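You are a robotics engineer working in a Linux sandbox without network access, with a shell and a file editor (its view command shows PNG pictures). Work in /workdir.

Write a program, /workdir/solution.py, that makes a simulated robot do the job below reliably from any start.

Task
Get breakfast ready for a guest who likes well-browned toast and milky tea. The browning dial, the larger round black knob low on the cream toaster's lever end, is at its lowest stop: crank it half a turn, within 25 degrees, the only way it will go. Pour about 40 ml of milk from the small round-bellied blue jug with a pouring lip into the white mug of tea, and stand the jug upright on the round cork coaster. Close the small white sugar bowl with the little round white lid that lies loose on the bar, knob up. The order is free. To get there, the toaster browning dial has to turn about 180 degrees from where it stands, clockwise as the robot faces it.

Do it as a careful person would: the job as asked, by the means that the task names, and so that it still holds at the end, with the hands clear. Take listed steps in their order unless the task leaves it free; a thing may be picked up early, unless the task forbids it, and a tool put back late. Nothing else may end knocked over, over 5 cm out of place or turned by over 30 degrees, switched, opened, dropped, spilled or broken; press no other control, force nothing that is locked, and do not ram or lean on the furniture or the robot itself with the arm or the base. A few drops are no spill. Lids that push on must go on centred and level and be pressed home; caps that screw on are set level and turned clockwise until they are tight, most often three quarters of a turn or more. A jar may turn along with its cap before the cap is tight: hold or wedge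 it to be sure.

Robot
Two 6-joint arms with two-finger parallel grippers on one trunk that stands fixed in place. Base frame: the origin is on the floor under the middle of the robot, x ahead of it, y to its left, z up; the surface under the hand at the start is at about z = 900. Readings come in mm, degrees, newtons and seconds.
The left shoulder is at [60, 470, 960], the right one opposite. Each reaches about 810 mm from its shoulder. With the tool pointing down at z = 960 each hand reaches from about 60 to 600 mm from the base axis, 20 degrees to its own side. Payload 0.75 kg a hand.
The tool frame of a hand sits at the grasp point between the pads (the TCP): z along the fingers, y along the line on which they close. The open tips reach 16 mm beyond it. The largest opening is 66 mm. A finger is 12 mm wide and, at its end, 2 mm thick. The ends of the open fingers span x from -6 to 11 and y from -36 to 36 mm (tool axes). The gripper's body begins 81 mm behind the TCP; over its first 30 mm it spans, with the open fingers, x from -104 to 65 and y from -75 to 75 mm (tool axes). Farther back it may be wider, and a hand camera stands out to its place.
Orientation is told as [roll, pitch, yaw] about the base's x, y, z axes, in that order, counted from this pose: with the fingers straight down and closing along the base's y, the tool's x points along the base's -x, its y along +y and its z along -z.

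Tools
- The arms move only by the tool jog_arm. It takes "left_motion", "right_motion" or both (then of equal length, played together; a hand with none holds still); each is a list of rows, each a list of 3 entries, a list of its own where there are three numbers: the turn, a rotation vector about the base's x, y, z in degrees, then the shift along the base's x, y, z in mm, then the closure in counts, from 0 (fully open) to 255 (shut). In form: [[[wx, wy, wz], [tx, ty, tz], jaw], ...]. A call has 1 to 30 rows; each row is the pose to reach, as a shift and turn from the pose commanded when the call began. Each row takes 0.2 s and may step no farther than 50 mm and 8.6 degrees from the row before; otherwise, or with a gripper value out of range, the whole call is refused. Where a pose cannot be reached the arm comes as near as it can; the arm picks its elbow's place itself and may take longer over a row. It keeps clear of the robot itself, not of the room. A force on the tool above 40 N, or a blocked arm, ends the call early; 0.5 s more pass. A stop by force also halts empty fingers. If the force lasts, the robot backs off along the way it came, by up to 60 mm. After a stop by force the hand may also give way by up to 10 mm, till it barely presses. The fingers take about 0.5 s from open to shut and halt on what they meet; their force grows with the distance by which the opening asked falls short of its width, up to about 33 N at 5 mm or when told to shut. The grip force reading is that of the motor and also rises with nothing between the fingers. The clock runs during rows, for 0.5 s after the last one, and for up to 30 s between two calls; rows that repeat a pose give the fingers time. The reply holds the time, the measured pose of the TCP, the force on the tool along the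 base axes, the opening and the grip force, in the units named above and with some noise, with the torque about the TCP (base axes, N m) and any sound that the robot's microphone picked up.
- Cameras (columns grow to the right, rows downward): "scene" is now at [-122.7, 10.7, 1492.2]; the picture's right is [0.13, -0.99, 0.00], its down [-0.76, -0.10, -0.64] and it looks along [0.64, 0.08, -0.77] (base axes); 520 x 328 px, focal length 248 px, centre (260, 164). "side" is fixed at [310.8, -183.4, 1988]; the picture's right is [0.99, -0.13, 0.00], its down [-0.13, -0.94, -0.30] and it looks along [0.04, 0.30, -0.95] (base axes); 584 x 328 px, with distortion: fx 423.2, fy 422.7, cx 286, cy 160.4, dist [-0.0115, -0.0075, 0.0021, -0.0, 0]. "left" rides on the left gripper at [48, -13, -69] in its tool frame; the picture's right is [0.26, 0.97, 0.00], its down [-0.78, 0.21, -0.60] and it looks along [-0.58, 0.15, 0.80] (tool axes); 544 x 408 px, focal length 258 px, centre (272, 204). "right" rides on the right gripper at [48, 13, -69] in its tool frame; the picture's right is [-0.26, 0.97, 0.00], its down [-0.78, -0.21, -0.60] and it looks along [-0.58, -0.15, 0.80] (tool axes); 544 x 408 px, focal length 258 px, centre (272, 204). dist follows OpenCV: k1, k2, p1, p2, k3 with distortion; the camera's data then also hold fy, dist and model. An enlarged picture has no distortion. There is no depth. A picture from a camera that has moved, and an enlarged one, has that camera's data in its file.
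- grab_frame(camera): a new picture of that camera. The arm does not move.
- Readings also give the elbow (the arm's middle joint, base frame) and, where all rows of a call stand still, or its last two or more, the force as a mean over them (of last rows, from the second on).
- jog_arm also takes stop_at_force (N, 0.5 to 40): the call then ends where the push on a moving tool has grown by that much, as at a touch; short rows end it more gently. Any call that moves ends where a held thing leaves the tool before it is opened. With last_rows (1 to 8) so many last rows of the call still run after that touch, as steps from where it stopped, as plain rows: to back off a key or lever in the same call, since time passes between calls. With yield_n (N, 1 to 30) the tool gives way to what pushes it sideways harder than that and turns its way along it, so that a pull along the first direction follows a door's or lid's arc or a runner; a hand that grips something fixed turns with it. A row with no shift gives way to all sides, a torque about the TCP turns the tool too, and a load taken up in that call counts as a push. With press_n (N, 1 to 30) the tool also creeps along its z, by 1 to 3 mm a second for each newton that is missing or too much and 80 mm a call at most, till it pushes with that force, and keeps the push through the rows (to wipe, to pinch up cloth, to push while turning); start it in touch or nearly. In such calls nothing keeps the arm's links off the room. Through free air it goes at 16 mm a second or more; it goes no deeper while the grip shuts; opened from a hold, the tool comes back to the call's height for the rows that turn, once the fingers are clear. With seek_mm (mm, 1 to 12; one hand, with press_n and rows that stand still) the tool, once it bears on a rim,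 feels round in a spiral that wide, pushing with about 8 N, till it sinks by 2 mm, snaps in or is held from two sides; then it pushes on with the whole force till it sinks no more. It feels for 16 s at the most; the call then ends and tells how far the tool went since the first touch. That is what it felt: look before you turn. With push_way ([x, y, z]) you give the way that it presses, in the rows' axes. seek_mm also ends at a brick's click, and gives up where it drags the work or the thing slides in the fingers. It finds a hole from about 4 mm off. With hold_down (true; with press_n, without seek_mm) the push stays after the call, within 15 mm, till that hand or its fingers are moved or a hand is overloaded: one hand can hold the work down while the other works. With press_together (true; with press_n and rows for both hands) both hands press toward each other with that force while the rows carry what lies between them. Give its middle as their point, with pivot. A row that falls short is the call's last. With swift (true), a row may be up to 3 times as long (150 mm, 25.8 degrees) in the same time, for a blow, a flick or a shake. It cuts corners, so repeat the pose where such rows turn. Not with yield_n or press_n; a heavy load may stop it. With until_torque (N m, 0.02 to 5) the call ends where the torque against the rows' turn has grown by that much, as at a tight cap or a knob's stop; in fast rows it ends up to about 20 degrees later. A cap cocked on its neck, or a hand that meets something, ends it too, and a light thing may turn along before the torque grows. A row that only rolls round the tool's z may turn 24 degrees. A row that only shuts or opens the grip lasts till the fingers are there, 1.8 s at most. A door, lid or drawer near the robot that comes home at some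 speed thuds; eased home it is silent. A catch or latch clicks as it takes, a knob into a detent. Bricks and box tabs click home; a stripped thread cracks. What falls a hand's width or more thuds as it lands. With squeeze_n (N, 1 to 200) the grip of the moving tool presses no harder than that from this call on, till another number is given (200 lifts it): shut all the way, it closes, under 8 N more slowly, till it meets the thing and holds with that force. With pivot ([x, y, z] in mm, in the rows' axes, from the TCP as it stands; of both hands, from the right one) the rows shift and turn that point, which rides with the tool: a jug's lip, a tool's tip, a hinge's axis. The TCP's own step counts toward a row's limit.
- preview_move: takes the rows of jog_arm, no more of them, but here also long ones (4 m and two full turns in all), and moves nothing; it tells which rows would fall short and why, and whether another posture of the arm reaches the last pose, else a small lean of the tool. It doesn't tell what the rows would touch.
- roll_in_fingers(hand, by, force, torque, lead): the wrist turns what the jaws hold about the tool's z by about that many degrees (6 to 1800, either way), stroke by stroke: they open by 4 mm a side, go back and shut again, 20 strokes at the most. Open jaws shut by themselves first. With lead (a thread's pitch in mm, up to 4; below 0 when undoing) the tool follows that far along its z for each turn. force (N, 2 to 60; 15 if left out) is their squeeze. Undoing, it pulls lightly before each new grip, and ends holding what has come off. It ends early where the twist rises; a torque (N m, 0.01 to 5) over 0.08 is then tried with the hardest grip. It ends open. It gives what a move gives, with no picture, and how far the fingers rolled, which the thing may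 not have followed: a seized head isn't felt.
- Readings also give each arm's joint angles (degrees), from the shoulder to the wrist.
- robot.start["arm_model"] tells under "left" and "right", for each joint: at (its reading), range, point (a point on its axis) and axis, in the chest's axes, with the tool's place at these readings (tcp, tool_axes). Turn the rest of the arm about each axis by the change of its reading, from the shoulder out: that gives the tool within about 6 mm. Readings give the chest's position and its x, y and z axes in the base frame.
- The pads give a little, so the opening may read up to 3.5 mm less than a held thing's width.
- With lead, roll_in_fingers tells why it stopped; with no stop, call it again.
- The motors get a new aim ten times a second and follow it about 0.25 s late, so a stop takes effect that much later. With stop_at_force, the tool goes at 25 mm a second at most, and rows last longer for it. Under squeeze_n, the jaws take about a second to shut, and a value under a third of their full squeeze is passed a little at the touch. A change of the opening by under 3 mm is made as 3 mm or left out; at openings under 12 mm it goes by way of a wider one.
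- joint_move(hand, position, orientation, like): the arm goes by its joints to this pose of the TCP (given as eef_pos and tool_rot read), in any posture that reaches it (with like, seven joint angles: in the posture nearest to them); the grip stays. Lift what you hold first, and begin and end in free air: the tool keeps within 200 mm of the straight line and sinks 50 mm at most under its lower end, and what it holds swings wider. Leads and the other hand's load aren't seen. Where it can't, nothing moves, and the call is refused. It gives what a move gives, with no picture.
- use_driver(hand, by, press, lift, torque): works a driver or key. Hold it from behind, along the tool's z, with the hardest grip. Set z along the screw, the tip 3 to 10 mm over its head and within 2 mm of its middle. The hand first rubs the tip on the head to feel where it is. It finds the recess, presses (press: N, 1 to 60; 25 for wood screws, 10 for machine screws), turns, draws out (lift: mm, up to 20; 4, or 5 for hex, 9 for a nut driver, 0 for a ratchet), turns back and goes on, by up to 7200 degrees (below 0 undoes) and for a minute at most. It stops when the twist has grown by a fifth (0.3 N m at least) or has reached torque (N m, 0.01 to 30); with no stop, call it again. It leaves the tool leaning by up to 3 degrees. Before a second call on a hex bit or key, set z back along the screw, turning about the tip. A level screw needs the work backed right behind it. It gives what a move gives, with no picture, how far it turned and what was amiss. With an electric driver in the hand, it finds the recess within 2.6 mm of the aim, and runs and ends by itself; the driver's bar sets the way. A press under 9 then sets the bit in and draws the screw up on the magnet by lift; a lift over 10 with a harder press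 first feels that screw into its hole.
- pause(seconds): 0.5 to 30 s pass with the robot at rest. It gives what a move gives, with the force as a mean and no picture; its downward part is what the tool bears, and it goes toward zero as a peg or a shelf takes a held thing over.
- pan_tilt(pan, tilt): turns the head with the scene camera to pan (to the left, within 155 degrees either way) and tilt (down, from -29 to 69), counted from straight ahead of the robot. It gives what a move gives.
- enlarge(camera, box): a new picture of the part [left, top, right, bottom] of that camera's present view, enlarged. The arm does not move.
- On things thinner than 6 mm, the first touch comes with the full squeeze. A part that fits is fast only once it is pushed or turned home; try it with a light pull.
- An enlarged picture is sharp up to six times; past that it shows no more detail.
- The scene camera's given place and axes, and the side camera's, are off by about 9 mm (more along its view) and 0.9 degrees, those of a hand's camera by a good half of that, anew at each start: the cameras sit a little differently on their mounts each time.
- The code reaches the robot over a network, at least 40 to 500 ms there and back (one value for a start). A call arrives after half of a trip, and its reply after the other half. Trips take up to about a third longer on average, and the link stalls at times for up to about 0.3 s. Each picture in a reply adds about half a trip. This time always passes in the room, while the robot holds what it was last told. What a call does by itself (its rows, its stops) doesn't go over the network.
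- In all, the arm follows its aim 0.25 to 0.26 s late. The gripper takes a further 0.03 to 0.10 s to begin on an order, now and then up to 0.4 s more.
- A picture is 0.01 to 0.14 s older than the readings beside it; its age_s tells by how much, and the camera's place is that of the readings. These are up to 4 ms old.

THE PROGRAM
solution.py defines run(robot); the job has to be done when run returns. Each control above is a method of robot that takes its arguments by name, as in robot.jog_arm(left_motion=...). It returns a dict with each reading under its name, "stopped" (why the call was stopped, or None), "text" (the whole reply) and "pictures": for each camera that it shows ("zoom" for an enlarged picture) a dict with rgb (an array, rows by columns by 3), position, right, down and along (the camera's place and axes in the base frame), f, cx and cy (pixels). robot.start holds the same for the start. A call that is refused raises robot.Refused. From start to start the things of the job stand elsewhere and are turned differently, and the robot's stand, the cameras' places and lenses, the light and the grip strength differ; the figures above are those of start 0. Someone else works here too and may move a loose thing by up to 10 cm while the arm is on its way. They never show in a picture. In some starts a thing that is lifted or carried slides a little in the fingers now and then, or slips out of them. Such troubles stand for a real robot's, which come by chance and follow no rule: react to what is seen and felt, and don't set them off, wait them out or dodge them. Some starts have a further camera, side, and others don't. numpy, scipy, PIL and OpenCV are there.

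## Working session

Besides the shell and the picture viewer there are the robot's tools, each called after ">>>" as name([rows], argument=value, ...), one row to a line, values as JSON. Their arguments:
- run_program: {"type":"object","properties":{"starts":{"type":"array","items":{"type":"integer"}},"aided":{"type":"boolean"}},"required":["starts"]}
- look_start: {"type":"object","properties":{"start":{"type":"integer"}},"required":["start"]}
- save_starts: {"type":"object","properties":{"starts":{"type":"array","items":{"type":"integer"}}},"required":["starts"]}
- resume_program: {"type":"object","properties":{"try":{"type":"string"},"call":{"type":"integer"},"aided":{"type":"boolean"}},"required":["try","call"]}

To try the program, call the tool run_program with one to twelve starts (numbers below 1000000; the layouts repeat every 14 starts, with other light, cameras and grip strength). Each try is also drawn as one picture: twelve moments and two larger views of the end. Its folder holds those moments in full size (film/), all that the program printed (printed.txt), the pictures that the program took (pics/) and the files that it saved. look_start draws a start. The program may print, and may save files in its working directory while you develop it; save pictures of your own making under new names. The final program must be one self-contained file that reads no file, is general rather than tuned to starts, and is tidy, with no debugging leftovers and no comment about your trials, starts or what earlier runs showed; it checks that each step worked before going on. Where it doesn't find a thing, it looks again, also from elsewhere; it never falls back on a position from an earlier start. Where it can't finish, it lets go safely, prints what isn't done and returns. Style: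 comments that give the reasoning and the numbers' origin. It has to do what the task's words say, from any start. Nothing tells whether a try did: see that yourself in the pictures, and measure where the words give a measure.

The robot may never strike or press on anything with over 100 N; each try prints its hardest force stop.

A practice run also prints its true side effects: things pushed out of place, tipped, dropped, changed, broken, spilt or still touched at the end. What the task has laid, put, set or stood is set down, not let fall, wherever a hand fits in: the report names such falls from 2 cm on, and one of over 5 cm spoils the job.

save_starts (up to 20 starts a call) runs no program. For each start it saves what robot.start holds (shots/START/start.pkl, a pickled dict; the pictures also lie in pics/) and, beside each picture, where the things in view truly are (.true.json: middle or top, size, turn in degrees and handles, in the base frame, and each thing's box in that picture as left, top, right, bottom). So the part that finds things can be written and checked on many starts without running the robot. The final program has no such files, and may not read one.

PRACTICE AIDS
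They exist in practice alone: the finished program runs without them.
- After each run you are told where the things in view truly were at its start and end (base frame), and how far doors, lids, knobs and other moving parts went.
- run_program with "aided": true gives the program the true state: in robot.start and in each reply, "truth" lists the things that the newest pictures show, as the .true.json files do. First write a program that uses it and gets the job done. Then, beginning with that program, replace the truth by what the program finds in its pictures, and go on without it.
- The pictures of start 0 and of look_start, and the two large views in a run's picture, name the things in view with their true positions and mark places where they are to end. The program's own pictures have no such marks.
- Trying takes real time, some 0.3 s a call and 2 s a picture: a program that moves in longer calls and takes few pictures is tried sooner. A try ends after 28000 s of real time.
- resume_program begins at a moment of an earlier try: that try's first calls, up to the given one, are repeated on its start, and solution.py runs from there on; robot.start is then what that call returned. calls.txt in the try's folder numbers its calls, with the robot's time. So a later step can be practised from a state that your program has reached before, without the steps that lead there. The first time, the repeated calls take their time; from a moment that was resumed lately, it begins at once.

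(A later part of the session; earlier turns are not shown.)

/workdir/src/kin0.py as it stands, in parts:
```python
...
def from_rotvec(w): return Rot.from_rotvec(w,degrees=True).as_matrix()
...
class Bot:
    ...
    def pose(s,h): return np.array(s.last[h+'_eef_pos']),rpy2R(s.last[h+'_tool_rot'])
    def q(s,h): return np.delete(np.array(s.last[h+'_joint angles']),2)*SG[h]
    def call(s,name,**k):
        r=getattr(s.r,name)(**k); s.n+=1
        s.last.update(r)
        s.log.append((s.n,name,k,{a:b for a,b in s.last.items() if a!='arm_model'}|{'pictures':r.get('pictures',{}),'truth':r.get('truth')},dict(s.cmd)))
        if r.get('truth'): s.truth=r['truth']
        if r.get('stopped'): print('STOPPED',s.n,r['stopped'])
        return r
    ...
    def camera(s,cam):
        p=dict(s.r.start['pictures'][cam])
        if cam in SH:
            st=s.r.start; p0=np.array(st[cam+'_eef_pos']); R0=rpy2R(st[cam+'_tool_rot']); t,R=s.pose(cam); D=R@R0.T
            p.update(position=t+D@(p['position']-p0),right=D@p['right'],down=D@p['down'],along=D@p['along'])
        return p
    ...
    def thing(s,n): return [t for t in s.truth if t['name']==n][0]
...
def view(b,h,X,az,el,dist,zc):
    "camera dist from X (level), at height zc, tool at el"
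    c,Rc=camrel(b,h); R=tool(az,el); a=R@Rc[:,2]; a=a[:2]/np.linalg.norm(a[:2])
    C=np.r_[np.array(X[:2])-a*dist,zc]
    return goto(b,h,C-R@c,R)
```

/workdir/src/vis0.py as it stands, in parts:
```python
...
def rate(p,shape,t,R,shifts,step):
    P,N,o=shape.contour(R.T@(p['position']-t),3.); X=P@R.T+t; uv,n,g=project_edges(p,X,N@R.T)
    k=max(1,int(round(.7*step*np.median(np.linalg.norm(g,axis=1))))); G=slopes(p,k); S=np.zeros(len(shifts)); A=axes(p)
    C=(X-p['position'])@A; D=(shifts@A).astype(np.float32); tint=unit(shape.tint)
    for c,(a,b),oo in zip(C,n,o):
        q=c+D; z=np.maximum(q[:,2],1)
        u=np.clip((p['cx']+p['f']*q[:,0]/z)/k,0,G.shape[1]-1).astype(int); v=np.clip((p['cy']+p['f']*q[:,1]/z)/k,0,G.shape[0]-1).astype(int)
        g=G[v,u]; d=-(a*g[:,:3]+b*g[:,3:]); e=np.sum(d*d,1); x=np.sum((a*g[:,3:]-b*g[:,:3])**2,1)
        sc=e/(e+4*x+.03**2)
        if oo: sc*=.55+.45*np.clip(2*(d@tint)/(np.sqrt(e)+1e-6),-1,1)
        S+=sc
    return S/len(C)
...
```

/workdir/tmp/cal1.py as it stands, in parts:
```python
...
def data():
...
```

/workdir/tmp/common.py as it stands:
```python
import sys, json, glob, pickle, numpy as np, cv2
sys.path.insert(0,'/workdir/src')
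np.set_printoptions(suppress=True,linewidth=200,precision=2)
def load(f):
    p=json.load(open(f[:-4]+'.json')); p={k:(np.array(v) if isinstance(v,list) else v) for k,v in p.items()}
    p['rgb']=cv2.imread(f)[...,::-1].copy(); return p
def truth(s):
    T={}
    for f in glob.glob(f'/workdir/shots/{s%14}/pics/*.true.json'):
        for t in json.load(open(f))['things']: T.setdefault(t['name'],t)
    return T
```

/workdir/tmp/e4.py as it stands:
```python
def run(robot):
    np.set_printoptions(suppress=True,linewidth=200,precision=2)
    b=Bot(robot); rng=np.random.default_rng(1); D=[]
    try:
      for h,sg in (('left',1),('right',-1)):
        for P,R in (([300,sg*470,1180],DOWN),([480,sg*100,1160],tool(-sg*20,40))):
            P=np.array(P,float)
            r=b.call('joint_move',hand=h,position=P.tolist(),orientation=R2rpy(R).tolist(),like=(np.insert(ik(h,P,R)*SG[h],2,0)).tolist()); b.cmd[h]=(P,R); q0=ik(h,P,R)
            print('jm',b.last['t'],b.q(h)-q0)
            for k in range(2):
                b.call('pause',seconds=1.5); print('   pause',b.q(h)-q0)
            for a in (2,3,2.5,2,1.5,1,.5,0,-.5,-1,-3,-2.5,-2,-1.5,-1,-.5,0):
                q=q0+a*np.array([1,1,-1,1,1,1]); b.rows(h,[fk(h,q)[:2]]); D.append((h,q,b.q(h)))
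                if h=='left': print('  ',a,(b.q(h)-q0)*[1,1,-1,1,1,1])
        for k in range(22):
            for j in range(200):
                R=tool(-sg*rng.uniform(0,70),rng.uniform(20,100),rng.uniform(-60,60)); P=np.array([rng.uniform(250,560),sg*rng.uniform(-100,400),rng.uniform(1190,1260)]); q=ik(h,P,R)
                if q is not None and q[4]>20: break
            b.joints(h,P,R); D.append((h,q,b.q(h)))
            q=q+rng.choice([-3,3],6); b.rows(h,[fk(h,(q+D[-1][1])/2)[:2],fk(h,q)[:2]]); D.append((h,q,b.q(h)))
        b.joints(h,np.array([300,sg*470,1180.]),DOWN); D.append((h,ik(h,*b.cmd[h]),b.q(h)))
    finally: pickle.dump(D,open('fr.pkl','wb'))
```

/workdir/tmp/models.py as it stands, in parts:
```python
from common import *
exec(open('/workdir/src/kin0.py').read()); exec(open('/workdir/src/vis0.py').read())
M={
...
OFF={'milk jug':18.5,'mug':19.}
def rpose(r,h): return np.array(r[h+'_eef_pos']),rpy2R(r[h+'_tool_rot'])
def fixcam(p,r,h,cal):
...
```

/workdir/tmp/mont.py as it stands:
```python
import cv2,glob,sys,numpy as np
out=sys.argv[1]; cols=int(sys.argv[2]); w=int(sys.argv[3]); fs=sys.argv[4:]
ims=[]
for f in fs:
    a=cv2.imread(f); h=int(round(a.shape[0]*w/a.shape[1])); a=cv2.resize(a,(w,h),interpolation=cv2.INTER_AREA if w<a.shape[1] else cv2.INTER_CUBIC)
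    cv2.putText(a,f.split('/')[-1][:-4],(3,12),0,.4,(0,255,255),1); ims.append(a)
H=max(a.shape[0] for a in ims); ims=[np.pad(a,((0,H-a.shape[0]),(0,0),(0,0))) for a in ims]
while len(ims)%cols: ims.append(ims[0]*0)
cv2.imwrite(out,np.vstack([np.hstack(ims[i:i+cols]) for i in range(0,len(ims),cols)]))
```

View /workdir/tmp/a.png

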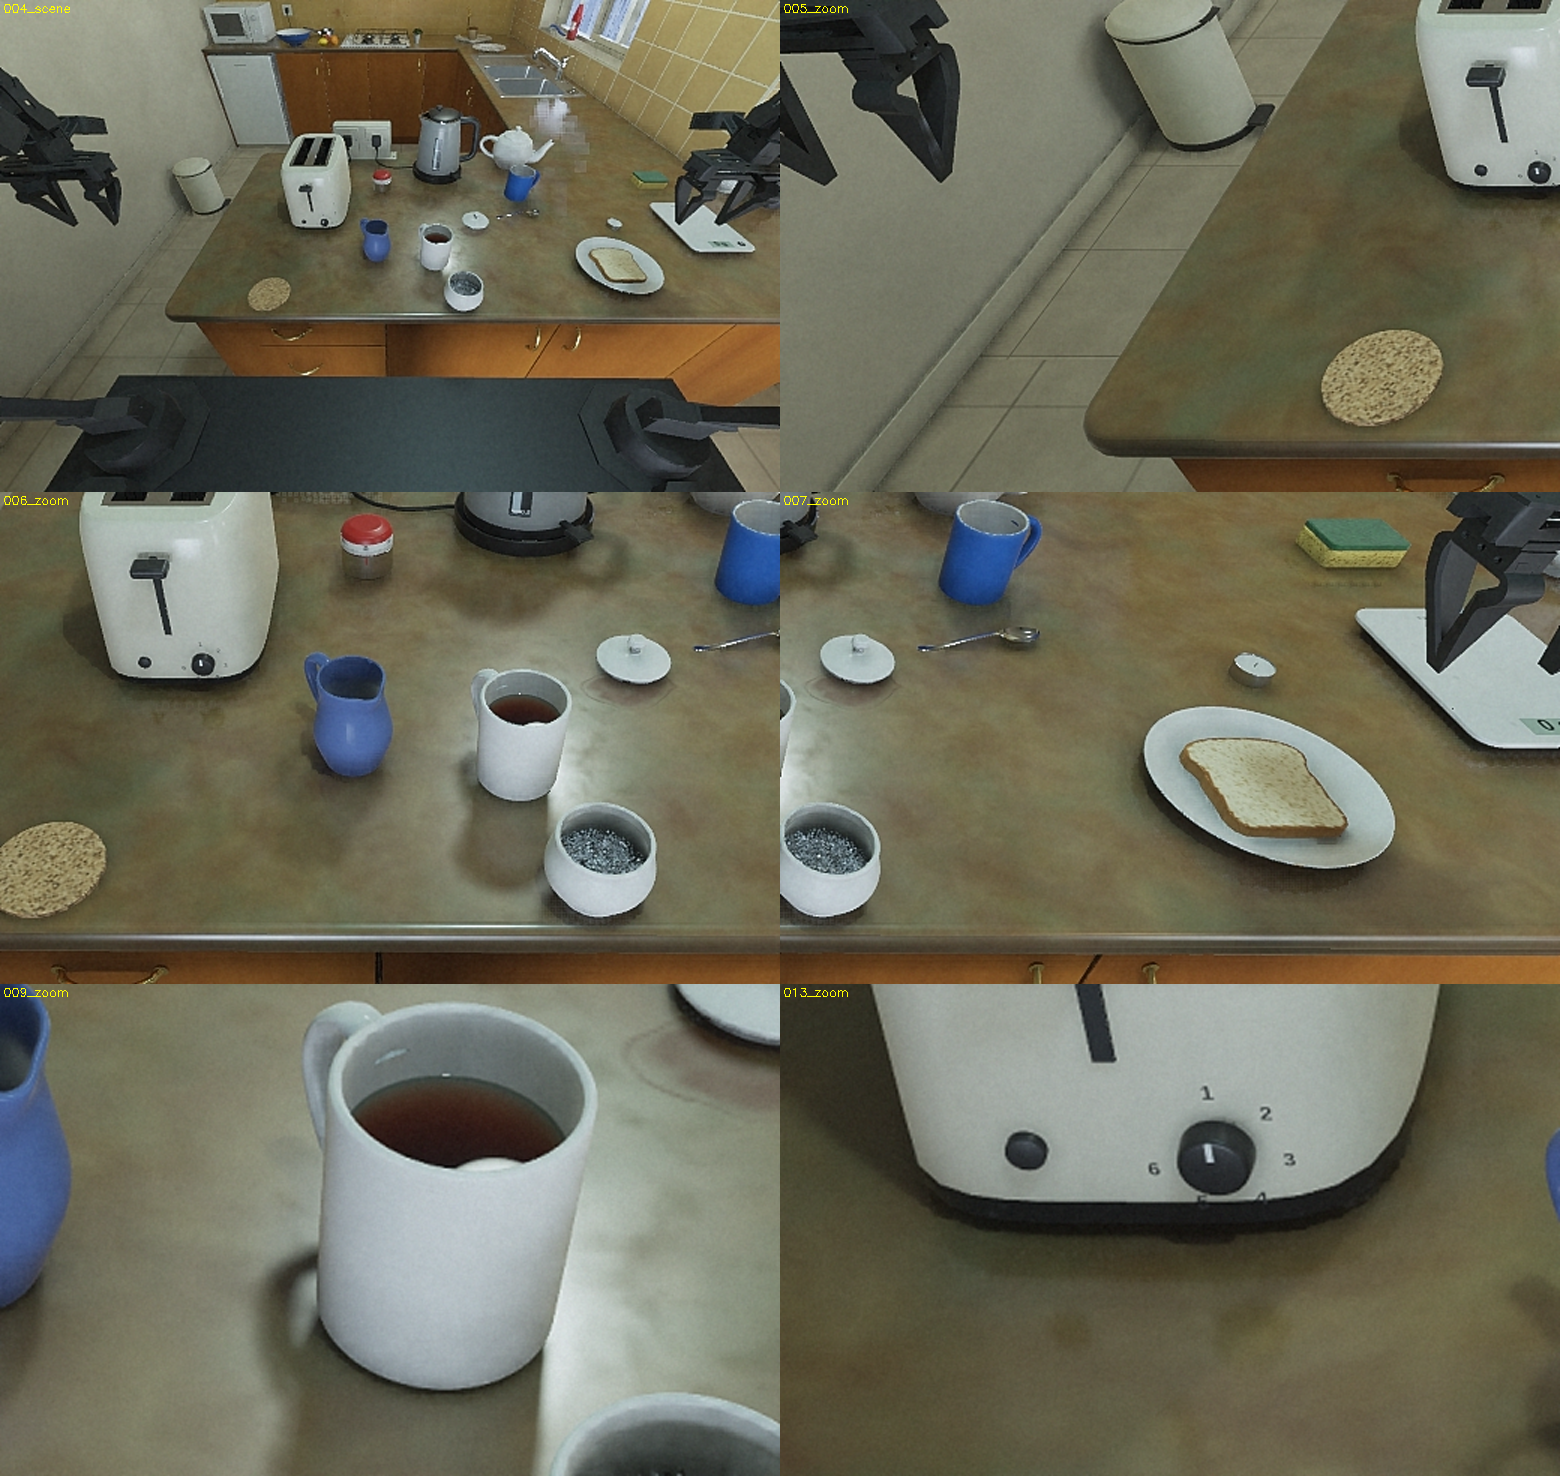

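```bash
cd /workdir; mkdir -p old; mv src/kin0.py src/vis0.py old/; sed -i 's#/workdir/src/kin0#/workdir/old/kin0#; s#/workdir/src/vis0#/workdir/old/vis0#' tmp/models.py
cat > src/a_geometry.py <<'E'
"""Breakfast: turn up the toaster, pour milk into the tea, close the sugar bowl.

Each thing is known by its shape. The head camera finds it, and the hand's
camera fits that shape again close up, which also tells how far the hand truly
is from where the motors say. Every step is judged by a new look, and the next
one is planned from what that look shows.

Lengths are in mm, angles in degrees; a pose is a 4 x 4 matrix in the base frame.
"""
import itertools

import cv2
import numpy as np
from scipy.interpolate import CubicSpline, PchipInterpolator
from scipy.spatial.transform import Rotation

inv, norm = np.linalg.inv, np.linalg.norm

COUNTER = 900.0  # height of the bar, from the robot's description


class Trouble(Exception):
    """A step did not work out; the text says what was seen or felt."""


# ---------------------------------------------------------------- geometry
# These helpers also take arrays of angles and stacks of poses.

def unit(v):
    v = np.asarray(v, float)
    return v / np.maximum(norm(v, axis=-1, keepdims=True), 1e-9)


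def wrap(angle):
    return (angle + 180) % 360 - 180


def bearing(v):
    return np.degrees(np.arctan2(v[..., 1], v[..., 0]))


def shift(x, y, z):
    place = np.stack(np.broadcast_arrays(x, y, z), -1)
    pose = np.tile(np.eye(4), place.shape[:-1] + (1, 1))
    pose[..., :3, 3] = place
    return pose


def turn(i, j, angle):
    """The turn that takes axis i toward axis j."""
    angle = np.radians(angle)
    pose = np.tile(np.eye(4), np.shape(angle) + (1, 1))
    pose[..., i, i] = pose[..., j, j] = np.cos(angle)
    pose[..., j, i], pose[..., i, j] = np.sin(angle), -np.sin(angle)
    return pose


def rx(angle):
    return turn(1, 2, angle)


def ry(angle):
    return turn(2, 0, angle)


def rz(angle):
    return turn(0, 1, angle)


def origin(pose):
    return pose[..., :3, 3]


def rotate(pose, vectors):
    return np.asarray(vectors, float) @ np.swapaxes(pose[..., :3, :3], -1, -2)


def apply(pose, points):
    """A point, or rows of points, of the pose's own frame in the outer frame."""
    moved = rotate(pose, points)
    return moved + (origin(pose) if np.ndim(points) == 1 else origin(pose)[..., None, :])


def nudge(pose, step):
    """The pose after a step: shift and rotation vector about its own origin."""
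    step = np.asarray(step, float)
    spin = Rotation.from_rotvec(step[..., 3:].reshape(-1, 3), degrees=True).as_matrix()
    spun = spin.reshape(step.shape[:-1] + (3, 3)) @ pose[..., :3, :3]
    moved = shift(*np.moveaxis(origin(pose) + step[..., :3], -1, 0))
    moved[..., :3, :3] = spun
    return moved


def step_between(start, end):
    """The step that nudges start onto end."""
    spin = end[..., :3, :3] @ np.swapaxes(start[..., :3, :3], -1, -2)
    spin = Rotation.from_matrix(spin.reshape(-1, 3, 3)).as_rotvec(degrees=True)
    offset = origin(end) - origin(start)
    return np.concatenate([offset, spin.reshape(offset.shape)], -1)


def lever(arm):
    """Turns a step about one point into the same step about a point `arm` away."""
    matrix = np.eye(6)
    matrix[:3, 3:] = np.radians(np.cross(np.eye(3), arm)).T
    return matrix


def straight(start, end, count):
    return nudge(start, np.linspace(0, 1, count)[:, None] * step_between(start, end))


def heading(pose):
    return bearing(pose[..., :3, 0])


def lean(pose):
    return np.degrees(np.arccos(np.clip(pose[..., 2, 2], -1, 1)))


def standing(pose, height):
    """The same place and heading, but upright and at that height."""
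    return shift(pose[0, 3], pose[1, 3], height) @ rz(heading(pose))


def pointing(azimuth, dip):
    """Fingers toward azimuth and `dip` below level, the hand's camera under them."""
    return rz(azimuth) @ ry(90 + np.asarray(dip))


def spread(*sigmas):
    """Covariance of independent errors."""
    return np.diag(np.square(sigmas, dtype=float))


def grid(*axes):
    return np.stack(np.meshgrid(*axes, indexing="ij"), -1).reshape(-1, len(axes)).astype(float)


def around_zero(reach, step):
    return np.arange(-int(reach / step), int(reach / step) + 1) * step


E
cat > src/b_shapes.py <<'E'
# ------------------------------------------------------------------ shapes
# A shape tells which edges it shows to an eye: points on them, their outward
# normals, and which of them have the background on the outer side. Its tint is
# the way in which it differs from that background (lighter, bluer, greener).

def smoothed(points, pieces, kind):
    points = np.asarray(points, float)
    knots = np.r_[0, np.cumsum(norm(np.diff(points, axis=0), axis=1) ** 0.7)]
    places = np.arange((len(points) - 1) * pieces + 1) / pieces
    return kind(knots, points)(np.interp(places, np.arange(len(points)), knots))


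class Turned:
    """A body turned about z, perhaps with a handle toward +x and a lip toward -x.

    profile: (radius, height) up the outside and down the inside.
    handle: (x, height) along its middle; tube: its half thickness and half width.
    lip: how far it stands out, its angular half width, the height where it begins.
    """

    FINE = 4  # cells per mm in the tables that tell inside from outside

    def __init__(self, profile, tint, handle=None, tube=None, lip=None):
        self.tint, self.tube, self.lip = unit(tint), tube, lip
        profile = smoothed(profile, 5, PchipInterpolator)
        self.radius, self.height = profile.max(0)
        self.middle = np.array([0, 0, self.height / 2])
        r, z = profile.T[..., None]
        a = np.radians(np.arange(0, 361, 5))
        r = r + self.bulge(a, z)
        self.skins = [np.stack([r * np.cos(a), r * np.sin(a), z + 0 * a], -1)]
        self.section = np.zeros((150 * self.FINE, 100 * self.FINE), np.uint8)
        closed = np.r_[profile, [[0, profile[-1, 1]], [0, profile[0, 1]]]]
        cv2.fillPoly(self.section, [np.int32(closed * self.FINE * 16)], 1, shift=4)
        if handle:
            line = smoothed(handle, 8, CubicSpline)
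            middle = np.insert(line, 1, 0, axis=1)[:, None]
            across = np.cross([0, -1, 0], unit(np.gradient(middle, axis=0)))
            a = np.radians(np.arange(0, 361, 20))[:, None]
            self.skins.append(middle + across * tube[0] * np.cos(a) - np.array([0, tube[1], 0]) * np.sin(a))
            drawn = cv2.polylines(np.ones_like(self.section), [np.int32(line * self.FINE * 16)], False, 0, shift=4)
            self.from_handle = cv2.distanceTransform(drawn, cv2.DIST_L2, 5) / self.FINE
        self.normals = [unit(np.cross(np.gradient(s, axis=1), np.gradient(s, axis=0))) for s in self.skins]
        self.parts = [s[::3, ::2].reshape(-1, 3) for s in self.skins]

    def bulge(self, angle, z):
        if not self.lip:
            return 0 * angle * z
        size, width, begin = self.lip
        aside = wrap(np.degrees(angle) - 180)
        rise = np.clip((z - begin) / (self.height - begin), 0, 1.2)
        return size * np.exp(-(aside / width) ** 2) * rise ** 1.2

    def inside(self, points):
        x, y, z = np.moveaxis(points, -1, 0)
        r = np.hypot(x, y) - self.bulge(np.arctan2(y, x), z)
        rows, columns = self.section.shape
        row, at_r, at_x = (np.clip(v * self.FINE + 0.5, 0, n - 1).astype(int)
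                           for v, n in ((z, rows), (r, columns), (x, columns)))
        hit = self.section[row, at_r] > 0
        if self.tube:
            hit |= np.hypot(self.from_handle[row, at_x] / self.tube[0], y / self.tube[1]) < 1
        return hit & (z >= 0)

    def edges(self, eye, gap):
        # An edge lies wherever the skin turns away from the eye.
        found = []
        for skin, normal in zip(self.skins, self.normals):
            facing = np.sum(normal * (skin - eye), -1)
            both = np.dstack([skin, normal])
            for di, dj in ((1, 0), (0, 1)):
                here, there = facing[:len(facing) - di, :facing.shape[1] - dj], facing[di:, dj:]
                i, j = np.nonzero(here * there < 0)
                share = (here[i, j] / (here[i, j] - there[i, j]))[:, None]
                found.append(both[i, j] * (1 - share) + both[i + di, j + dj] * share)
        found = np.vstack(found)
        _, sparse = np.unique(np.round(found[:, :3] / gap) @ [1, 1e3, 1e6], return_index=True)
        points, normals = found[sparse, :3], unit(found[sparse, 3:])
        rays = unit(eye - points) * np.r_[0.5, 2:130:2][:, None, None]
        seen = ~self.inside(points + 0.7 * normals + rays).any(0)
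        outer = ~self.inside(points + 1.2 * normals - rays).any(0)
        return points[seen], normals[seen], outer[seen]


class Lines:
    """Straight edges, each as its two ends and a direction out of the thing."""

    def __init__(self, lines, tint):
        self.tint, self.lines = unit(tint), np.array(lines, float)
        self.middle = self.lines[:, :2].mean((0, 1))

    def edges(self, eye, gap):
        points, normals = [], []
        for start, end, out in self.lines:
            count = int(norm(end - start) / gap) + 1
            along = start + (end - start) * (np.arange(count)[:, None] + 0.5) / count
            normal = unit(np.cross(end - start, along - eye))
            points.append(along)
            normals.append(normal * np.sign(normal @ out)[:, None])
        points = np.vstack(points)
        return points, np.vstack(normals), np.ones(len(points), bool)


class Assembly:
    """Several shapes of one tint, each with its pose."""

    def __init__(self, *members):
        self.members, self.tint, self.middle = members, members[0][0].tint, np.zeros(3)

    def edges(self, eye, gap):
        found = []
        for shape, pose in self.members:
            points, normals, outer = shape.edges(apply(inv(pose), eye), gap)
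            found.append((apply(pose, points), rotate(pose, normals), outer))
        return [np.concatenate(column) for column in zip(*found)]


# The crockery's measures are those of its outlines in calibrated pictures.
WHITE, BLUE, CORK, BLACK = (1, 0.7, 0), (0, 1, 0), (1, -0.5, 0), (-1, 0, 0)
JUG_PROFILE = [
    (20, 0), (26.4, 0), (27.8, 1.5), (31.1, 10.9), (34.4, 21.2), (37.3, 35), (36.1, 46.9), (32.5, 62.2),
    (30.2, 73.2), (29.2, 81.6), (29.8, 91), (31, 98.4), (30.6, 99.4), (29.4, 100), (28.3, 99.4), (27.8, 98.2),
    (26.6, 91), (25.8, 82), (26.3, 73), (28.2, 62), (32.3, 46.9), (34.4, 34), (31.8, 21), (24, 5)]
MUG_PROFILE = [
    (25, 0), (32.7, 0), (36.3, 2), (37.6, 5.6), (38.4, 45), (39.1, 85), (39.2, 93), (38.3, 94.2), (36.7, 95),
    (35.8, 94.3), (35.1, 93), (34.1, 85), (33.7, 45), (33, 10)]
JUG = Turned(JUG_PROFILE, BLUE, tube=(4.1, 6.5), lip=(8.4, 19.7, 67.6), handle=[
    (27.6, 75.3), (35.3, 83.2), (46.1, 87.7), (65, 79.9), (71, 62.5), (62.9, 44.9), (50, 32.1), (33, 23.4)])
MUG = Turned(MUG_PROFILE, WHITE, tube=(4.5, 7.5), handle=[
    (37.9, 72.6), (44.6, 79), (53.7, 80.4), (66.7, 69.6), (70, 53.6), (64.1, 38.5), (52.2, 23.8), (36, 17.5)])
BOWL = Turned([
    (20, 0), (28.4, 0), (28.6, 0.9), (29.5, 4.2), (35, 12), (42.4, 23.1), (44.4, 33.7), (41.8, 45.7),
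    (38.9, 54.8), (37.9, 58.2), (38.8, 63.3), (38.3, 64.3), (36.4, 65), (35.2, 64), (34.4, 62.5), (33.9, 58.1),
    (36.4, 53.3), (40, 40)], WHITE)
LID = Turned([
    (28, 0), (32.2, 0), (33, 1), (33, 6), (34, 7), (38.3, 7), (38.9, 8.6), (38.3, 10.3), (30.1, 13.5),
    (18.1, 17.3), (8.2, 19.5), (5.9, 20.6), (5.1, 23.7), (7.5, 26.6), (9.8, 30.5), (8.4, 34.5), (5.1, 36),
    (0, 36)], WHITE)
COASTER = Turned([(40, 0), (49, 0), (50, 1), (50, 5), (49, 6), (40, 6)], CORK)


def finger_points(points, width):
    """Both fingers' points in the tool frame; y is given from the pad outward."""
    return [(np.array(points, float) + [0, width / 2, 0]) * [1, side, 1] for side in (1, -1)]


def finger_edges(width):
    """The outline of the fingers' front halves, measured like the crockery."""
    ends = [(8.6, 2, 16), (15.7, 16.5, -18), (7.6, -0.1, 16), (-0.1, -0.1, 16.2), (-1.1, -0.1, 16.2), (-23, 6, -45)]
    lines = []
    for side, p in zip((1, -1), finger_points(ends, width)):
        lines += [(p[0], p[1], (1, side, 0)), (p[2], p[3], (0, -side, 1)), (p[4], p[5], (-1, -side, 0))]
    return Lines(lines, BLACK)


def finger_parts(width):
    """Convex pieces that cover the fingers: the blades and their roots."""
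    blade = [(9, 0, 16), (9, 2, 16), (-1, 0, 16), (-1, 2, 16), (22, 5, -45), (22, 28, -45), (-23, 6, -45),
             (-23, 28, -45)]
    root = [(16, 3, -18), (16, 16, -18), (29, 5, -37), (29, 24, -37), (30, 6, -52), (30, 26, -52), (-26, 7, -55),
            (-26, 30, -55), (10, 7, -70), (10, 30, -70), (-26, 9, -85), (-26, 30, -85)]
    return finger_points(blade, width) + finger_points(root, width)


E
cat > src/c_fit.py <<'E'
# ------------------------------------------------ fitting shapes to pictures

def camera_pose(data):
    pose = shift(*data["position"])
    pose[:3, :3] = np.transpose([data["right"], data["down"], data["along"]])
    return pose


class Picture:
    """A picture, its camera's pose, and a mask of what is not to be looked at."""

    def __init__(self, data, pose):
        self.rgb, self.pose = np.asarray(data["rgb"]), pose
        self.f, self.centre = data["f"], np.array([data["cx"], data["cy"]])
        self.size = np.array(self.rgb.shape[1::-1])
        # Differences of logarithms don't depend on brightness or colour cast.
        red, green, blue = cv2.split(np.log(cv2.GaussianBlur(np.float32(self.rgb), (0, 0), 0.8) + 20))
        self.tones = np.dstack([(red + green + blue) / 3, 1.5 * (blue - red), 1.5 * (green - (red + blue) / 2)])
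        self.hidden = np.ones(self.rgb.shape[:2], np.uint8)
        self.hidden[3:-3, 3:-3] = 0

    @property
    def eye(self):
        return origin(self.pose)

    def project(self, points):
        local = apply(inv(self.pose), points)
        depth = np.maximum(local[..., 2], 1)
        return self.centre + self.f * local[..., :2] / depth[..., None], depth

    def hide(self, pose, parts):
        for part in parts:
            pixels, depth = self.project(apply(pose, part))
            if np.any(depth > 3):
                hull = cv2.convexHull(np.int32(np.clip(pixels[depth > 3], -2e4, 2e4)))
                cv2.fillConvexPoly(self.hidden, hull, 1)
                cv2.polylines(self.hidden, [hull], True, 1, 6)

    def shows(self, pixels):
        u, v = np.moveaxis(np.clip(pixels, 0, self.size - 1).astype(int), -1, 0)
        return self.hidden[v, u] == 0

    def sample(self, pixels):
        return cv2.remap(self.tones, np.float32(pixels - 0.5), None, cv2.INTER_LINEAR,
                         borderMode=cv2.BORDER_REPLICATE)

    def outline(self, shape, pose, gap=2.0):
        """The shape's edges: points, normals in the picture, and which are outer."""
        points, normals, outer = shape.edges(apply(inv(pose), self.eye), gap)
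        return apply(pose, points), unit(rotate(inv(self.pose) @ pose, normals)[:, :2]), outer

    def slopes(self, coarse):
        """The tones' gradients along the columns and rows, at 1/coarse the size."""
        tones = self.tones
        if coarse > 1:
            tones = cv2.resize(cv2.GaussianBlur(tones, (0, 0), 0.7 * coarse), None, fx=1 / coarse, fy=1 / coarse,
                               interpolation=cv2.INTER_AREA)
        slopes = np.dstack(np.gradient(tones, axis=(1, 0)))
        slopes[cv2.resize(self.hidden, tones.shape[1::-1], interpolation=cv2.INTER_NEAREST) > 0] = 0
        slopes[[0, -1]] = slopes[:, [0, -1]] = 0
        return slopes


def tint_bonus(change, tint):
    """1 for an edge whose inner side has the thing's tint, down to 0.1 for the reverse."""
    return 0.55 + 0.45 * np.clip(2 * unit(change) @ tint, -1, 1)


def rate(picture, shape, pose, offsets, step):
    """For each offset, how many mm of the shape's edges have a match within about `step`."""
    gap = max(3.0, step)
    points, normals, outer = picture.outline(shape, pose, gap)
    local = apply(inv(picture.pose), points)
    coarse = max(1, round(0.7 * step * picture.f / max(np.median(local[:, 2]), 20)))
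    slopes = picture.slopes(coarse)
    offsets, score = rotate(inv(picture.pose), offsets), 0
    for point, (nu, nv), is_outer in zip(local, normals, outer):
        moved = point + offsets
        pixels = (picture.centre + picture.f * moved[:, :2] / np.maximum(moved[:, 2:], 1)) / coarse
        u, v = np.clip(pixels, 0, np.array(slopes.shape[1::-1]) - 1).astype(int).T
        du, dv = np.split(slopes[v, u], 2, axis=1)
        across, along = -(nu * du + nv * dv), nu * dv - nv * du
        power = np.sum(across ** 2, 1)
        match = power / (power + 4 * np.sum(along ** 2, 1) + 0.03 ** 2)  # 0.03: well over the grain
        score = score + (match * tint_bonus(across, shape.tint) if is_outer else match)
    return score * gap


def nearest_edges(picture, pixels, normals, outer, tint, reach):
    """Pixels to the best edge along each normal, and how clear that edge is (0 to 1)."""
    step = max(0.5, reach / 16)
    offsets = around_zero(reach + step, step)
    lines = pixels[:, None] + offsets[:, None] * normals[:, None]
    aside = 1.5 * normals[:, None, ::-1] * [-1, 1]
    tones = sum(picture.sample(lines + k * aside) for k in (-1, 0, 1)) / 3
    change, offsets = (tones[:, :-2] - tones[:, 2:]) / (2 * step), offsets[1:-1]
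    strength = norm(change, axis=-1) * np.where(outer[:, None], tint_bonus(change, tint), 1)
    before, here, after = strength[:, :-2], strength[:, 1:-1], strength[:, 2:]
    offsets, peak = offsets[1:-1], (here >= before) & (here > after)
    best = np.argmax(peak * np.sqrt(here) * np.exp(-0.8 * (offsets / reach) ** 2), 1)
    before, here, after, peak = (a[np.arange(len(best)), best] for a in (before, here, after, peak))
    fine = np.clip(0.5 * (before - after) / np.minimum(before - 2 * here + after, -1e-9), -0.5, 0.5)
    return offsets[best] + step * fine, peak * np.clip((here - 0.008) / 0.03, 0, 1)


class Fit:
    """A shape's pose in a picture, pulled from `start` onto the nearest edges.

    prior, cov: the pose that was expected and its uncertainty. `quality` is the
    share of the edges in view that match within 0.6 mm, `seen` the share in view.
    """

    def __init__(self, picture, shape, start, prior, cov, reaches=(5, 4, 3, 2, 1.5, 1, 1)):
        self.pose, self.cov, self.quality, self.seen = start, cov, 0.0, 0.0
        weight = inv(cov)
        for reach in reaches:
            points, normals, outer = picture.outline(shape, self.pose)
            pixels, depth = picture.project(points)
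            shown = picture.shows(pixels)
            if shown.sum() < 12:
                self.quality = 0.0
                break
            points, normals, outer, pixels, depth = (a[shown] for a in (points, normals, outer, pixels, depth))
            # How many pixels each edge point moves along its normal per mm of the thing.
            slant = np.sum(normals * (pixels - picture.centre), 1)
            gain = rotate(picture.pose, np.c_[picture.f * normals, -slant]) / depth[:, None]
            scale = norm(gain, axis=1)
            miss, clear = nearest_edges(picture, pixels, normals, outer, shape.tint, max(2, reach * np.median(scale)))
            miss, gain = miss / scale, gain / scale[:, None]
            slope = np.c_[gain, np.radians(np.cross(points - origin(self.pose), gain))]
            pull, step = weight @ step_between(self.pose, prior), np.zeros(6)
            for width in reach / np.array([2, 3, 4, 4]):
                # Stray edges count for little; neighbours share their errors, hence the 4.
                trust = clear / (1 + ((miss - slope @ step) / width) ** 2) ** 2 / max(width, 0.5) ** 2 / 4
                self.cov = inv((slope.T * trust) @ slope + weight)
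                step = self.cov @ ((slope.T * trust) @ miss + pull)
            self.pose, self.seen = nudge(self.pose, step), shown.mean()
            self.quality = np.mean(clear * (abs(miss - slope @ step) < 0.6))
        self.step = step_between(prior, self.pose)
        self.surprise = np.sqrt(self.step @ weight @ self.step)  # in standard deviations

    def merit(self):
        return self.quality * np.sqrt(self.seen) - 0.004 * self.surprise ** 2


def peaks(places, scores, count, apart):
    """Indices of the best scores whose places lie at least `apart` from each other."""
    scores, best = scores.copy(), []
    for _ in range(count):
        best.append(int(scores.argmax()))
        scores[norm(places - places[best[-1]], axis=1) < apart] = -np.inf
    return best


def locate(picture, shape, prior, cov):
    """The best fit within three standard deviations of the prior pose."""
    middle = apply(prior, shape.middle)
    to_middle = lever(middle - origin(prior))
    place_cov = (to_middle @ cov @ to_middle.T)[:3, :3]
    ray = unit(middle - picture.eye)
    side = unit(np.cross(ray, picture.pose[:3, 1]))
    axes = np.array([side, np.cross(ray, side), ray])
    reach = np.minimum(3 * np.sqrt(np.diag(axes @ place_cov @ axes.T)), 60)
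    starts = [prior]
    if reach.max() > 5:
        in_depth = max(3, 0.025 * norm(middle - picture.eye))  # changes the apparent size by 2.5 %
        offsets = grid(*map(around_zero, reach, (2, 2, in_depth))) @ axes
        scores = rate(picture, shape, prior, offsets, 2)
        # Give each offset the turn that most likely comes with it.
        likely = cov @ to_middle[:3].T @ inv(place_cov)
        starts += [nudge(prior, likely @ offsets[i]) for i in peaks(offsets, scores, 3, 6)]
    return max((Fit(picture, shape, start, prior, cov) for start in starts), key=Fit.merit)


E
cat > src/d_arm.py <<'E'
# -------------------------------------------------------------------- arms
# Lengths, the upper arm's bend and the ranges (less a few degrees) are those of
# robot.start["arm_model"], with the left arm's readings mirrored onto the right.

UPPER_ARM, FOREARM, HAND, BEND = 305.9, 300.0, 199.7, 11.23
LOWEST, HIGHEST = np.array([[-175, -104, 2, -175, -105, -175], [175, 70, 178, 175, 126, 175.0]])
STRETCH = UPPER_ARM + FOREARM - 4  # farther out the elbow is too straight to steer by
DOWN = ry(180)  # the pose from which roll, pitch and yaw are counted
OPEN, SHUT = 0, 255

# Spheres (x, y, z, radius) in the tool frame that cover the open hand: fingers,
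# slide rail, the camera, the bracket opposite it, and the motors up to the wrist.
HAND_SPHERES = np.array(
    [(x, side * y, z, r) for side in (1, -1) for x, y, z, r in [
        (4, 34, 12, 5), (2, 38, -2, 9), (0, 43, -20, 16), (3, 48, -46, 26), (-6, 50, -72, 20),
        (-6, 70, -95, 18), (-6, 35, -97, 22), (54, 14, -79, 15)]]
    + [(25, 0, -100, 25), (-45, 0, -112, 25), (-82, 0, -105, 30), (0, 0, -125, 38), (0, 0, -165, 36),
       (0, 0, -200, 38)], float)


class Arm:
    """One arm: its kinematics, its true pose as far as known, and its moves.

    The true pose is the read one plus an error that a Kalman filter learns from
    pictures. Its state: six joint offsets, a shift against the head camera's
    map, and a step that holds only near the posture of the last look.
    """

    LOCAL = np.array([3, 3, 3, 0.8, 0.8, 0.8])  # what joint offsets leave unexplained

    def __init__(self, robot, side):
        self.robot, self.side = robot, side
        self.outward = 1 if side == "left" else -1
        self.signs = np.array([-1, 1, 1, -1, 1, -1]) if side == "left" else np.ones(6)
        self.shoulder = shift(60, 470 * self.outward, 960)
        self.read(robot.start)
        self.aim, self.jaw = self.q, OPEN
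        self.held, self.grip = None, None  # the thing in the fingers and its pose in the tool frame
        self.camera = inv(self.reading) @ camera_pose(robot.start["pictures"][side])
        # Sized to the "some millimetres and 2 to 6 degrees" that the readings are off.
        self.state, self.last_look = np.zeros(15), self.q
        self.cov = spread(1.3, 1.3, 1.6, 2.6, 2.2, 2.6, 8, 8, 2, *self.LOCAL)

    # Kinematics

    def frames(self, q):
        """Each joint's frame, and last the tool's."""
        q = np.moveaxis(q, -1, 0)
        waist = self.shoulder @ rz(q[0])
        elbow = waist @ ry(q[1] + BEND) @ shift(0, 0, UPPER_ARM) @ ry(q[2] - BEND)
        forearm = elbow @ shift(0, 0, FOREARM) @ rz(q[3])
        wrist = forearm @ ry(q[4])
        return waist, waist, elbow, forearm, wrist, wrist, wrist @ rz(q[5]) @ shift(0, 0, HAND)

    def forward(self, q):
        return self.frames(q)[-1]

    def wrist(self, pose):
        """The wrist's centre as seen from the shoulder."""
        return apply(pose, [0, 0, -HAND]) - origin(self.shoulder)

    def inverse(self, pose, bent):
        """Joint angles with the wrist bent down (1) or up (-1); out of reach, the nearest."""
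        wrist = self.wrist(pose)
        span = np.clip(norm(wrist, axis=-1), 50, STRETCH)
        slope = np.degrees(np.arctan2(norm(wrist[..., :2], axis=-1), wrist[..., 2]))
        above, below = (np.degrees(np.arccos((a * a + span ** 2 - b * b) / (2 * a * span)))
                        for a, b in ((UPPER_ARM, FOREARM), (FOREARM, UPPER_ARM)))
        rest = ry(-slope - below) @ rz(-bearing(wrist)) @ pose
        return np.stack([bearing(wrist), slope - above - BEND, above + below + BEND, bearing(bent * rest[..., :2, 2]),
                         bent * lean(rest), bearing(bent * rest[..., 2, :2] * [-1, 1])], -1)

    def effect(self, q):
        """How the filter's state moves the tool at these joint angles."""
        *joints, tool = self.frames(q)
        columns = []
        for frame, axis in zip(joints, (2, 1, 1, 2, 1, 2)):
            axis = frame[..., :3, axis]
            columns.append(np.concatenate([np.radians(np.cross(axis, origin(tool) - origin(frame))), axis], -1))
        same = np.broadcast_to(np.eye(6), q.shape[:-1] + (6, 6))
        return np.concatenate([np.stack(columns, -1), same[..., :3], same * self.nearness(q)[..., None, None]], -1)

    def nearness(self, q):
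        apart = step_between(self.forward(self.last_look), self.forward(q)) / np.repeat([200, 50], 3)
        return np.exp(-np.sum(apart ** 2, -1))

    def true(self, q):
        return nudge(self.forward(q), self.effect(q) @ self.state)

    def solve(self, pose, bent=None):
        """The joint readings at which the tool truly has that pose."""
        bent = bent or self.bent
        q = self.inverse(pose, bent)
        for _ in range(2):
            q = self.inverse(nudge(pose, -self.effect(q) @ self.state), bent)
        return q

    def slack(self, q):
        """Room to the nearest limit: degrees to a joint's end or a straight wrist, or 2 mm of reach each."""
        reach = STRETCH - norm(self.wrist(self.forward(q)), axis=-1)
        return np.min([np.minimum(q - LOWEST, HIGHEST - q).min(-1), abs(q[..., 4]) - 8, reach / 2], 0)

    def spheres(self, q, grip=None, load=()):
        """Centres and radii of spheres that cover hand, forearm and a load."""
        pose, elbow = self.true(q), origin(self.frames(q)[2])[..., None, :]
        hand = apply(pose, HAND_SPHERES[:, :3])
        centres = [hand, elbow + (hand[..., -1:, :] - elbow) * np.linspace(0, 0.85, 6)[:, None]]
        radii = [HAND_SPHERES[:, 3], np.full(6, 38)]
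        if len(load):
            centres.append(apply(pose @ grip, load[:, :3]))
            radii.append(load[:, 3])
        return np.concatenate(centres, -2), np.concatenate(radii)

    # Readings and pictures

    def read(self, reply):
        self.reading = shift(*reply[self.side + "_eef_pos"])
        self.reading[:3, :3] = Rotation.from_euler("xyz", reply[self.side + "_tool_rot"], degrees=True).as_matrix()
        self.reading = self.reading @ DOWN
        self.bent = 1 if reply[self.side + "_joint angles"][5] >= 0 else -1
        self.q = self.inverse(self.reading, self.bent)  # finer than the joint readings, which are rounded
        self.width = reply[self.side + "_width"]
        self.force = np.array(reply[self.side + "_force"])

    @property
    def pose(self):
        return self.true(self.q)

    def calibrate(self):
        """Finds the camera's place on the hand from where the open fingers show."""
        picture = Picture(self.robot.grab_frame(camera=self.side)["pictures"][self.side], self.camera)
        fingers, cov = finger_edges(self.width), spread(5, 5, 5, 0.35, 0.35, 0.35)
        offsets = grid(*[around_zero(reach, 1.3) for reach in (16, 12, 16)])
        start = shift(*offsets[rate(picture, fingers, np.eye(4), offsets, 1.3).argmax()])
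        fit = Fit(picture, fingers, start, np.eye(4), cov, reaches=(2, 1.5, 1, 1, 0.7, 0.7))
        if fit.quality > 0.5:
            self.camera = inv(fit.pose) @ self.camera
        return fit.quality > 0.5

    def picture(self):
        reply = self.robot.grab_frame(camera=self.side)
        self.read(reply)
        # The local part of the error fades as the arm leaves the posture where it was measured.
        keep = np.r_[np.ones(9), np.full(6, self.nearness(self.q))]
        self.state, self.last_look = keep * self.state, self.q
        self.cov = keep[:, None] * self.cov * keep + np.diag((1 - keep ** 2) * np.r_[np.zeros(9), self.LOCAL ** 2])
        picture = Picture(reply["pictures"][self.side], self.pose @ self.camera)
        picture.hide(self.pose, finger_parts(self.width))
        return picture

    def learn(self, fit, effect, cov):
        """Kalman update from a fit whose prior had covariance cov and depends so on the state."""
        gain = self.cov @ effect.T @ inv(cov)
        self.state = self.state + gain @ fit.step
        self.cov = self.cov - gain @ (cov - fit.cov) @ gain.T

    # Moves

    def call(self, command, **arguments):
        reply = getattr(self.robot, command)(**arguments)
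        self.read(reply)
        if reply["stopped"]:
            self.aim = self.q
            raise Trouble(f"the {self.side} arm was stopped: {reply['stopped']}")

    def jump(self, q):
        """Goes by the joints, for long ways with an empty hand."""
        pose = self.forward(q)
        angles = Rotation.from_matrix((pose @ DOWN)[:3, :3]).as_euler("xyz", degrees=True)
        self.aim = q
        self.call("joint_move", hand=self.side, position=origin(pose).tolist(), orientation=angles.tolist(),
                  like=np.insert(q * self.signs, 2, 0).tolist())

    def send(self, aims):
        for first in range(0, len(aims), 30):
            batch = np.array(aims[first:first + 30])
            steps = step_between(self.forward(self.aim), self.forward(batch))
            rows = [[step[3:].tolist(), step[:3].tolist(), int(self.jaw)] for step in steps]
            self.aim = batch[-1]
            self.call("jog_arm", **{self.side + "_motion": rows})

    def trailing(self, q):
        """The least and most by which friction leaves each joint's reading beyond its aim.

        Measured in slow moves to and fro; the shoulder trails the more, the
        farther out it has to lift the arm.
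        """
        out = norm(origin(self.frames(q)[3])[:2] - origin(self.shoulder)[:2])
        return (np.array([-0.2, -0.1, -0.15, -0.25, -0.15, -0.2]),
                np.array([0.2, 0.7 + 0.0035 * out, 0.75, 0.25, 0.4, 0.2]))

    def follow(self, path, pace=15.0):
        """Leads the readings along a path of joint angles at about `pace` mm a row."""
        path = np.vstack([self.q, path])
        poses = self.forward(path)
        steps = step_between(poses[:-1], poses[1:])
        # A degree counts as 6 mm, which is about the ratio of a row's two limits.
        length = np.cumsum(np.r_[0, np.maximum(norm(steps[:, :3], axis=1), 6 * norm(steps[:, 3:], axis=1)) + 1e-6])
        count = int(length[-1] / pace) + (3 if length[-1] > pace else 1)
        speed = np.minimum(np.minimum(np.arange(count), np.arange(count)[::-1]) + 1, 3)  # eases in and out
        places = np.cumsum(speed) / speed.sum() * length[-1]
        path = np.transpose([np.interp(places, length, joint) for joint in path.T])
        lag, last, aims = self.q - self.aim, self.q, []
        least, most = self.trailing(self.q)
        under, over = np.minimum(lag - least, 0), np.maximum(lag - most, 0)  # a load adds its own share
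        for q in path:
            # A joint that turns back has to be led across its whole band of friction.
            least, most = self.trailing(q)
            lag = np.clip(lag - 6 * (q - last), least + under, most + over)
            aims.append(np.clip(q - lag, LOWEST, HIGHEST))
            last = q
        self.send(aims)

    def glide(self, pose, pace=15.0):
        """Moves the tool in a straight line."""
        self.follow(self.solve(straight(self.pose, pose, 12)[1:]), pace)

    def settle(self, pose, point=(0, 0, 0), within=1.0):
        """Brings a point that rides on the tool to where it belongs at that pose.

        The big joints stick and slip by 2 to 3 mm at the hand, so the rest is
        made up with the wrist alone, for under a degree of lean.
        """
        for _ in range(5):
            wrist = apply(self.pose, [0, 0, -HAND])
            have, want = apply(self.pose, point) - wrist, apply(pose, point) - wrist
            spin = np.degrees(np.cross(unit(have), unit(want)))
            if norm(self.wrist(self.pose) - self.wrist(pose)) > 3.5 * within:
                self.follow(self.solve(pose))
            elif np.radians(norm(spin)) * norm(have) > within:
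                turned = nudge(self.reading @ shift(0, 0, -HAND), np.r_[0, 0, 0, spin]) @ shift(0, 0, HAND)
                self.follow(self.inverse(turned, self.bent))
            else:
                break

    def set_jaw(self, jaw):
        self.jaw = jaw
        self.send([self.aim] * 3)


E
cat > tmp/lib.py <<'E'
import sys, json, glob, pickle, time
for _f in sorted(glob.glob('/workdir/src/[a-y]_*.py')): exec(compile(open(_f).read(),_f,'exec'))
np.set_printoptions(suppress=True,linewidth=200,precision=2)
def load(f):
    p=json.load(open(f[:-4]+'.json')); p['rgb']=cv2.imread(f)[...,::-1].copy(); return p
def truth(s):
    T={}
    for f in glob.glob(f'/workdir/shots/{s%14}/pics/*.true.json'):
        for t in json.load(open(f))['things']: T.setdefault(t['name'],t)
    return T
exec(open('/workdir/tmp/dbg.py').read())
E
cat > tmp/dbg.py <<'E'
def true_pose(t):
    off={'milk jug':18.5,'mug':19.}.get(t['name'],0)
    return shift(t['centre'][0],t['centre'][1],900)@rz(t['yaw'])@shift(-off,0,0)
def draw(p,items,scale=1):
    im=cv2.resize(p.rgb,None,fx=scale,fy=scale,interpolation=cv2.INTER_CUBIC)
    for shape,pose in items:
        P,N,o=p.outline(shape,pose); uv,_=p.project(P); sh=p.shows(uv)
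        for (u,v),oo,s in zip(uv*scale-.5,o,sh):
            if abs(u)<5000 and abs(v)<5000: cv2.circle(im,(int(round(u)),int(round(v))),1 if scale>1 else 0,(255,255,0) if not s else (255,0,0) if oo else (0,255,0),-1)
    return im
def show(name,p,items,scale=1): cv2.imwrite(name,draw(p,items,scale)[...,::-1])
E
cd tmp; python3 - <<'E'
from lib import *
class R: pass
r=R(); r.start=pickle.load(open('/workdir/shots/3/start.pkl','rb')); r.grab_frame=lambda camera: r.start
for side in ('left','right'):
    a=Arm(r,side); print(a.q, np.delete(r.start[side+'_joint angles'],2)*a.signs, step_between(a.reading,a.forward(a.q)))
    c=a.camera.copy(); t=time.time(); print(a.calibrate(), step_between(c,a.camera), time.time()-t)
    a.state[:6]=[1,-1,2,3,-2,2]; q=np.array([20,10,100,30,40,-20.]); print(step_between(a.true(q),a.forward(q+a.state[:6])), a.solve(a.true(q)), a.slack(q), a.spheres(np.array([q,q]))[0].shape)
    q[4]=-30; print(a.inverse(a.forward(q),-1))
E
```

```text
[  0.01 -19.25  90.82   0.11 108.84   0.25] [ -0.  -19.3  90.8   0.1 108.9   0.3] [0. 0. 0. 0. 0. 0.]
True [-4.36  2.84  1.83  0.13 -0.02 -0.15] 0.11387920379638672
[-0.   -0.46 -0.03 -0.04  0.07 -0.04] [ 20.01  10.   100.    30.    39.99 -20.01] 32.0 (2, 28, 3)
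[ 20.  10. 100.  30. -30. -20.]
[  0.06 -19.32  90.83  -0.11 108.79   0.03] [  0.  -19.3  90.8  -0.1 108.9   0. ] [-0.  0. -0. -0.  0. -0.]
True [ 2.51 -1.77  1.93  0.03 -0.08 -0.03] 0.10440397262573242
[-0.   -0.46 -0.03 -0.04  0.07 -0.04] [ 20.01  10.   100.    30.    39.99 -20.01] 32.0 (2, 28, 3)
[ 20.  10. 100.  30. -30. -20.]
```

```bash
cd /workdir/runs; python3 ../tmp/mont.py ../tmp/a.png 3 520 005_start0/pics/008_zoom.png 005_start2/pics/009_zoom.png 005_start3/pics/008_zoom.png 005_start5/pics/009_zoom.png 005_start13/pics/008_zoom.png 005_start0/pics/035_left.png  005_start3/pics/036_left.png 005_start5/pics/031_left.png 005_start13/pics/038_left.png
```

```text
(no output)
```

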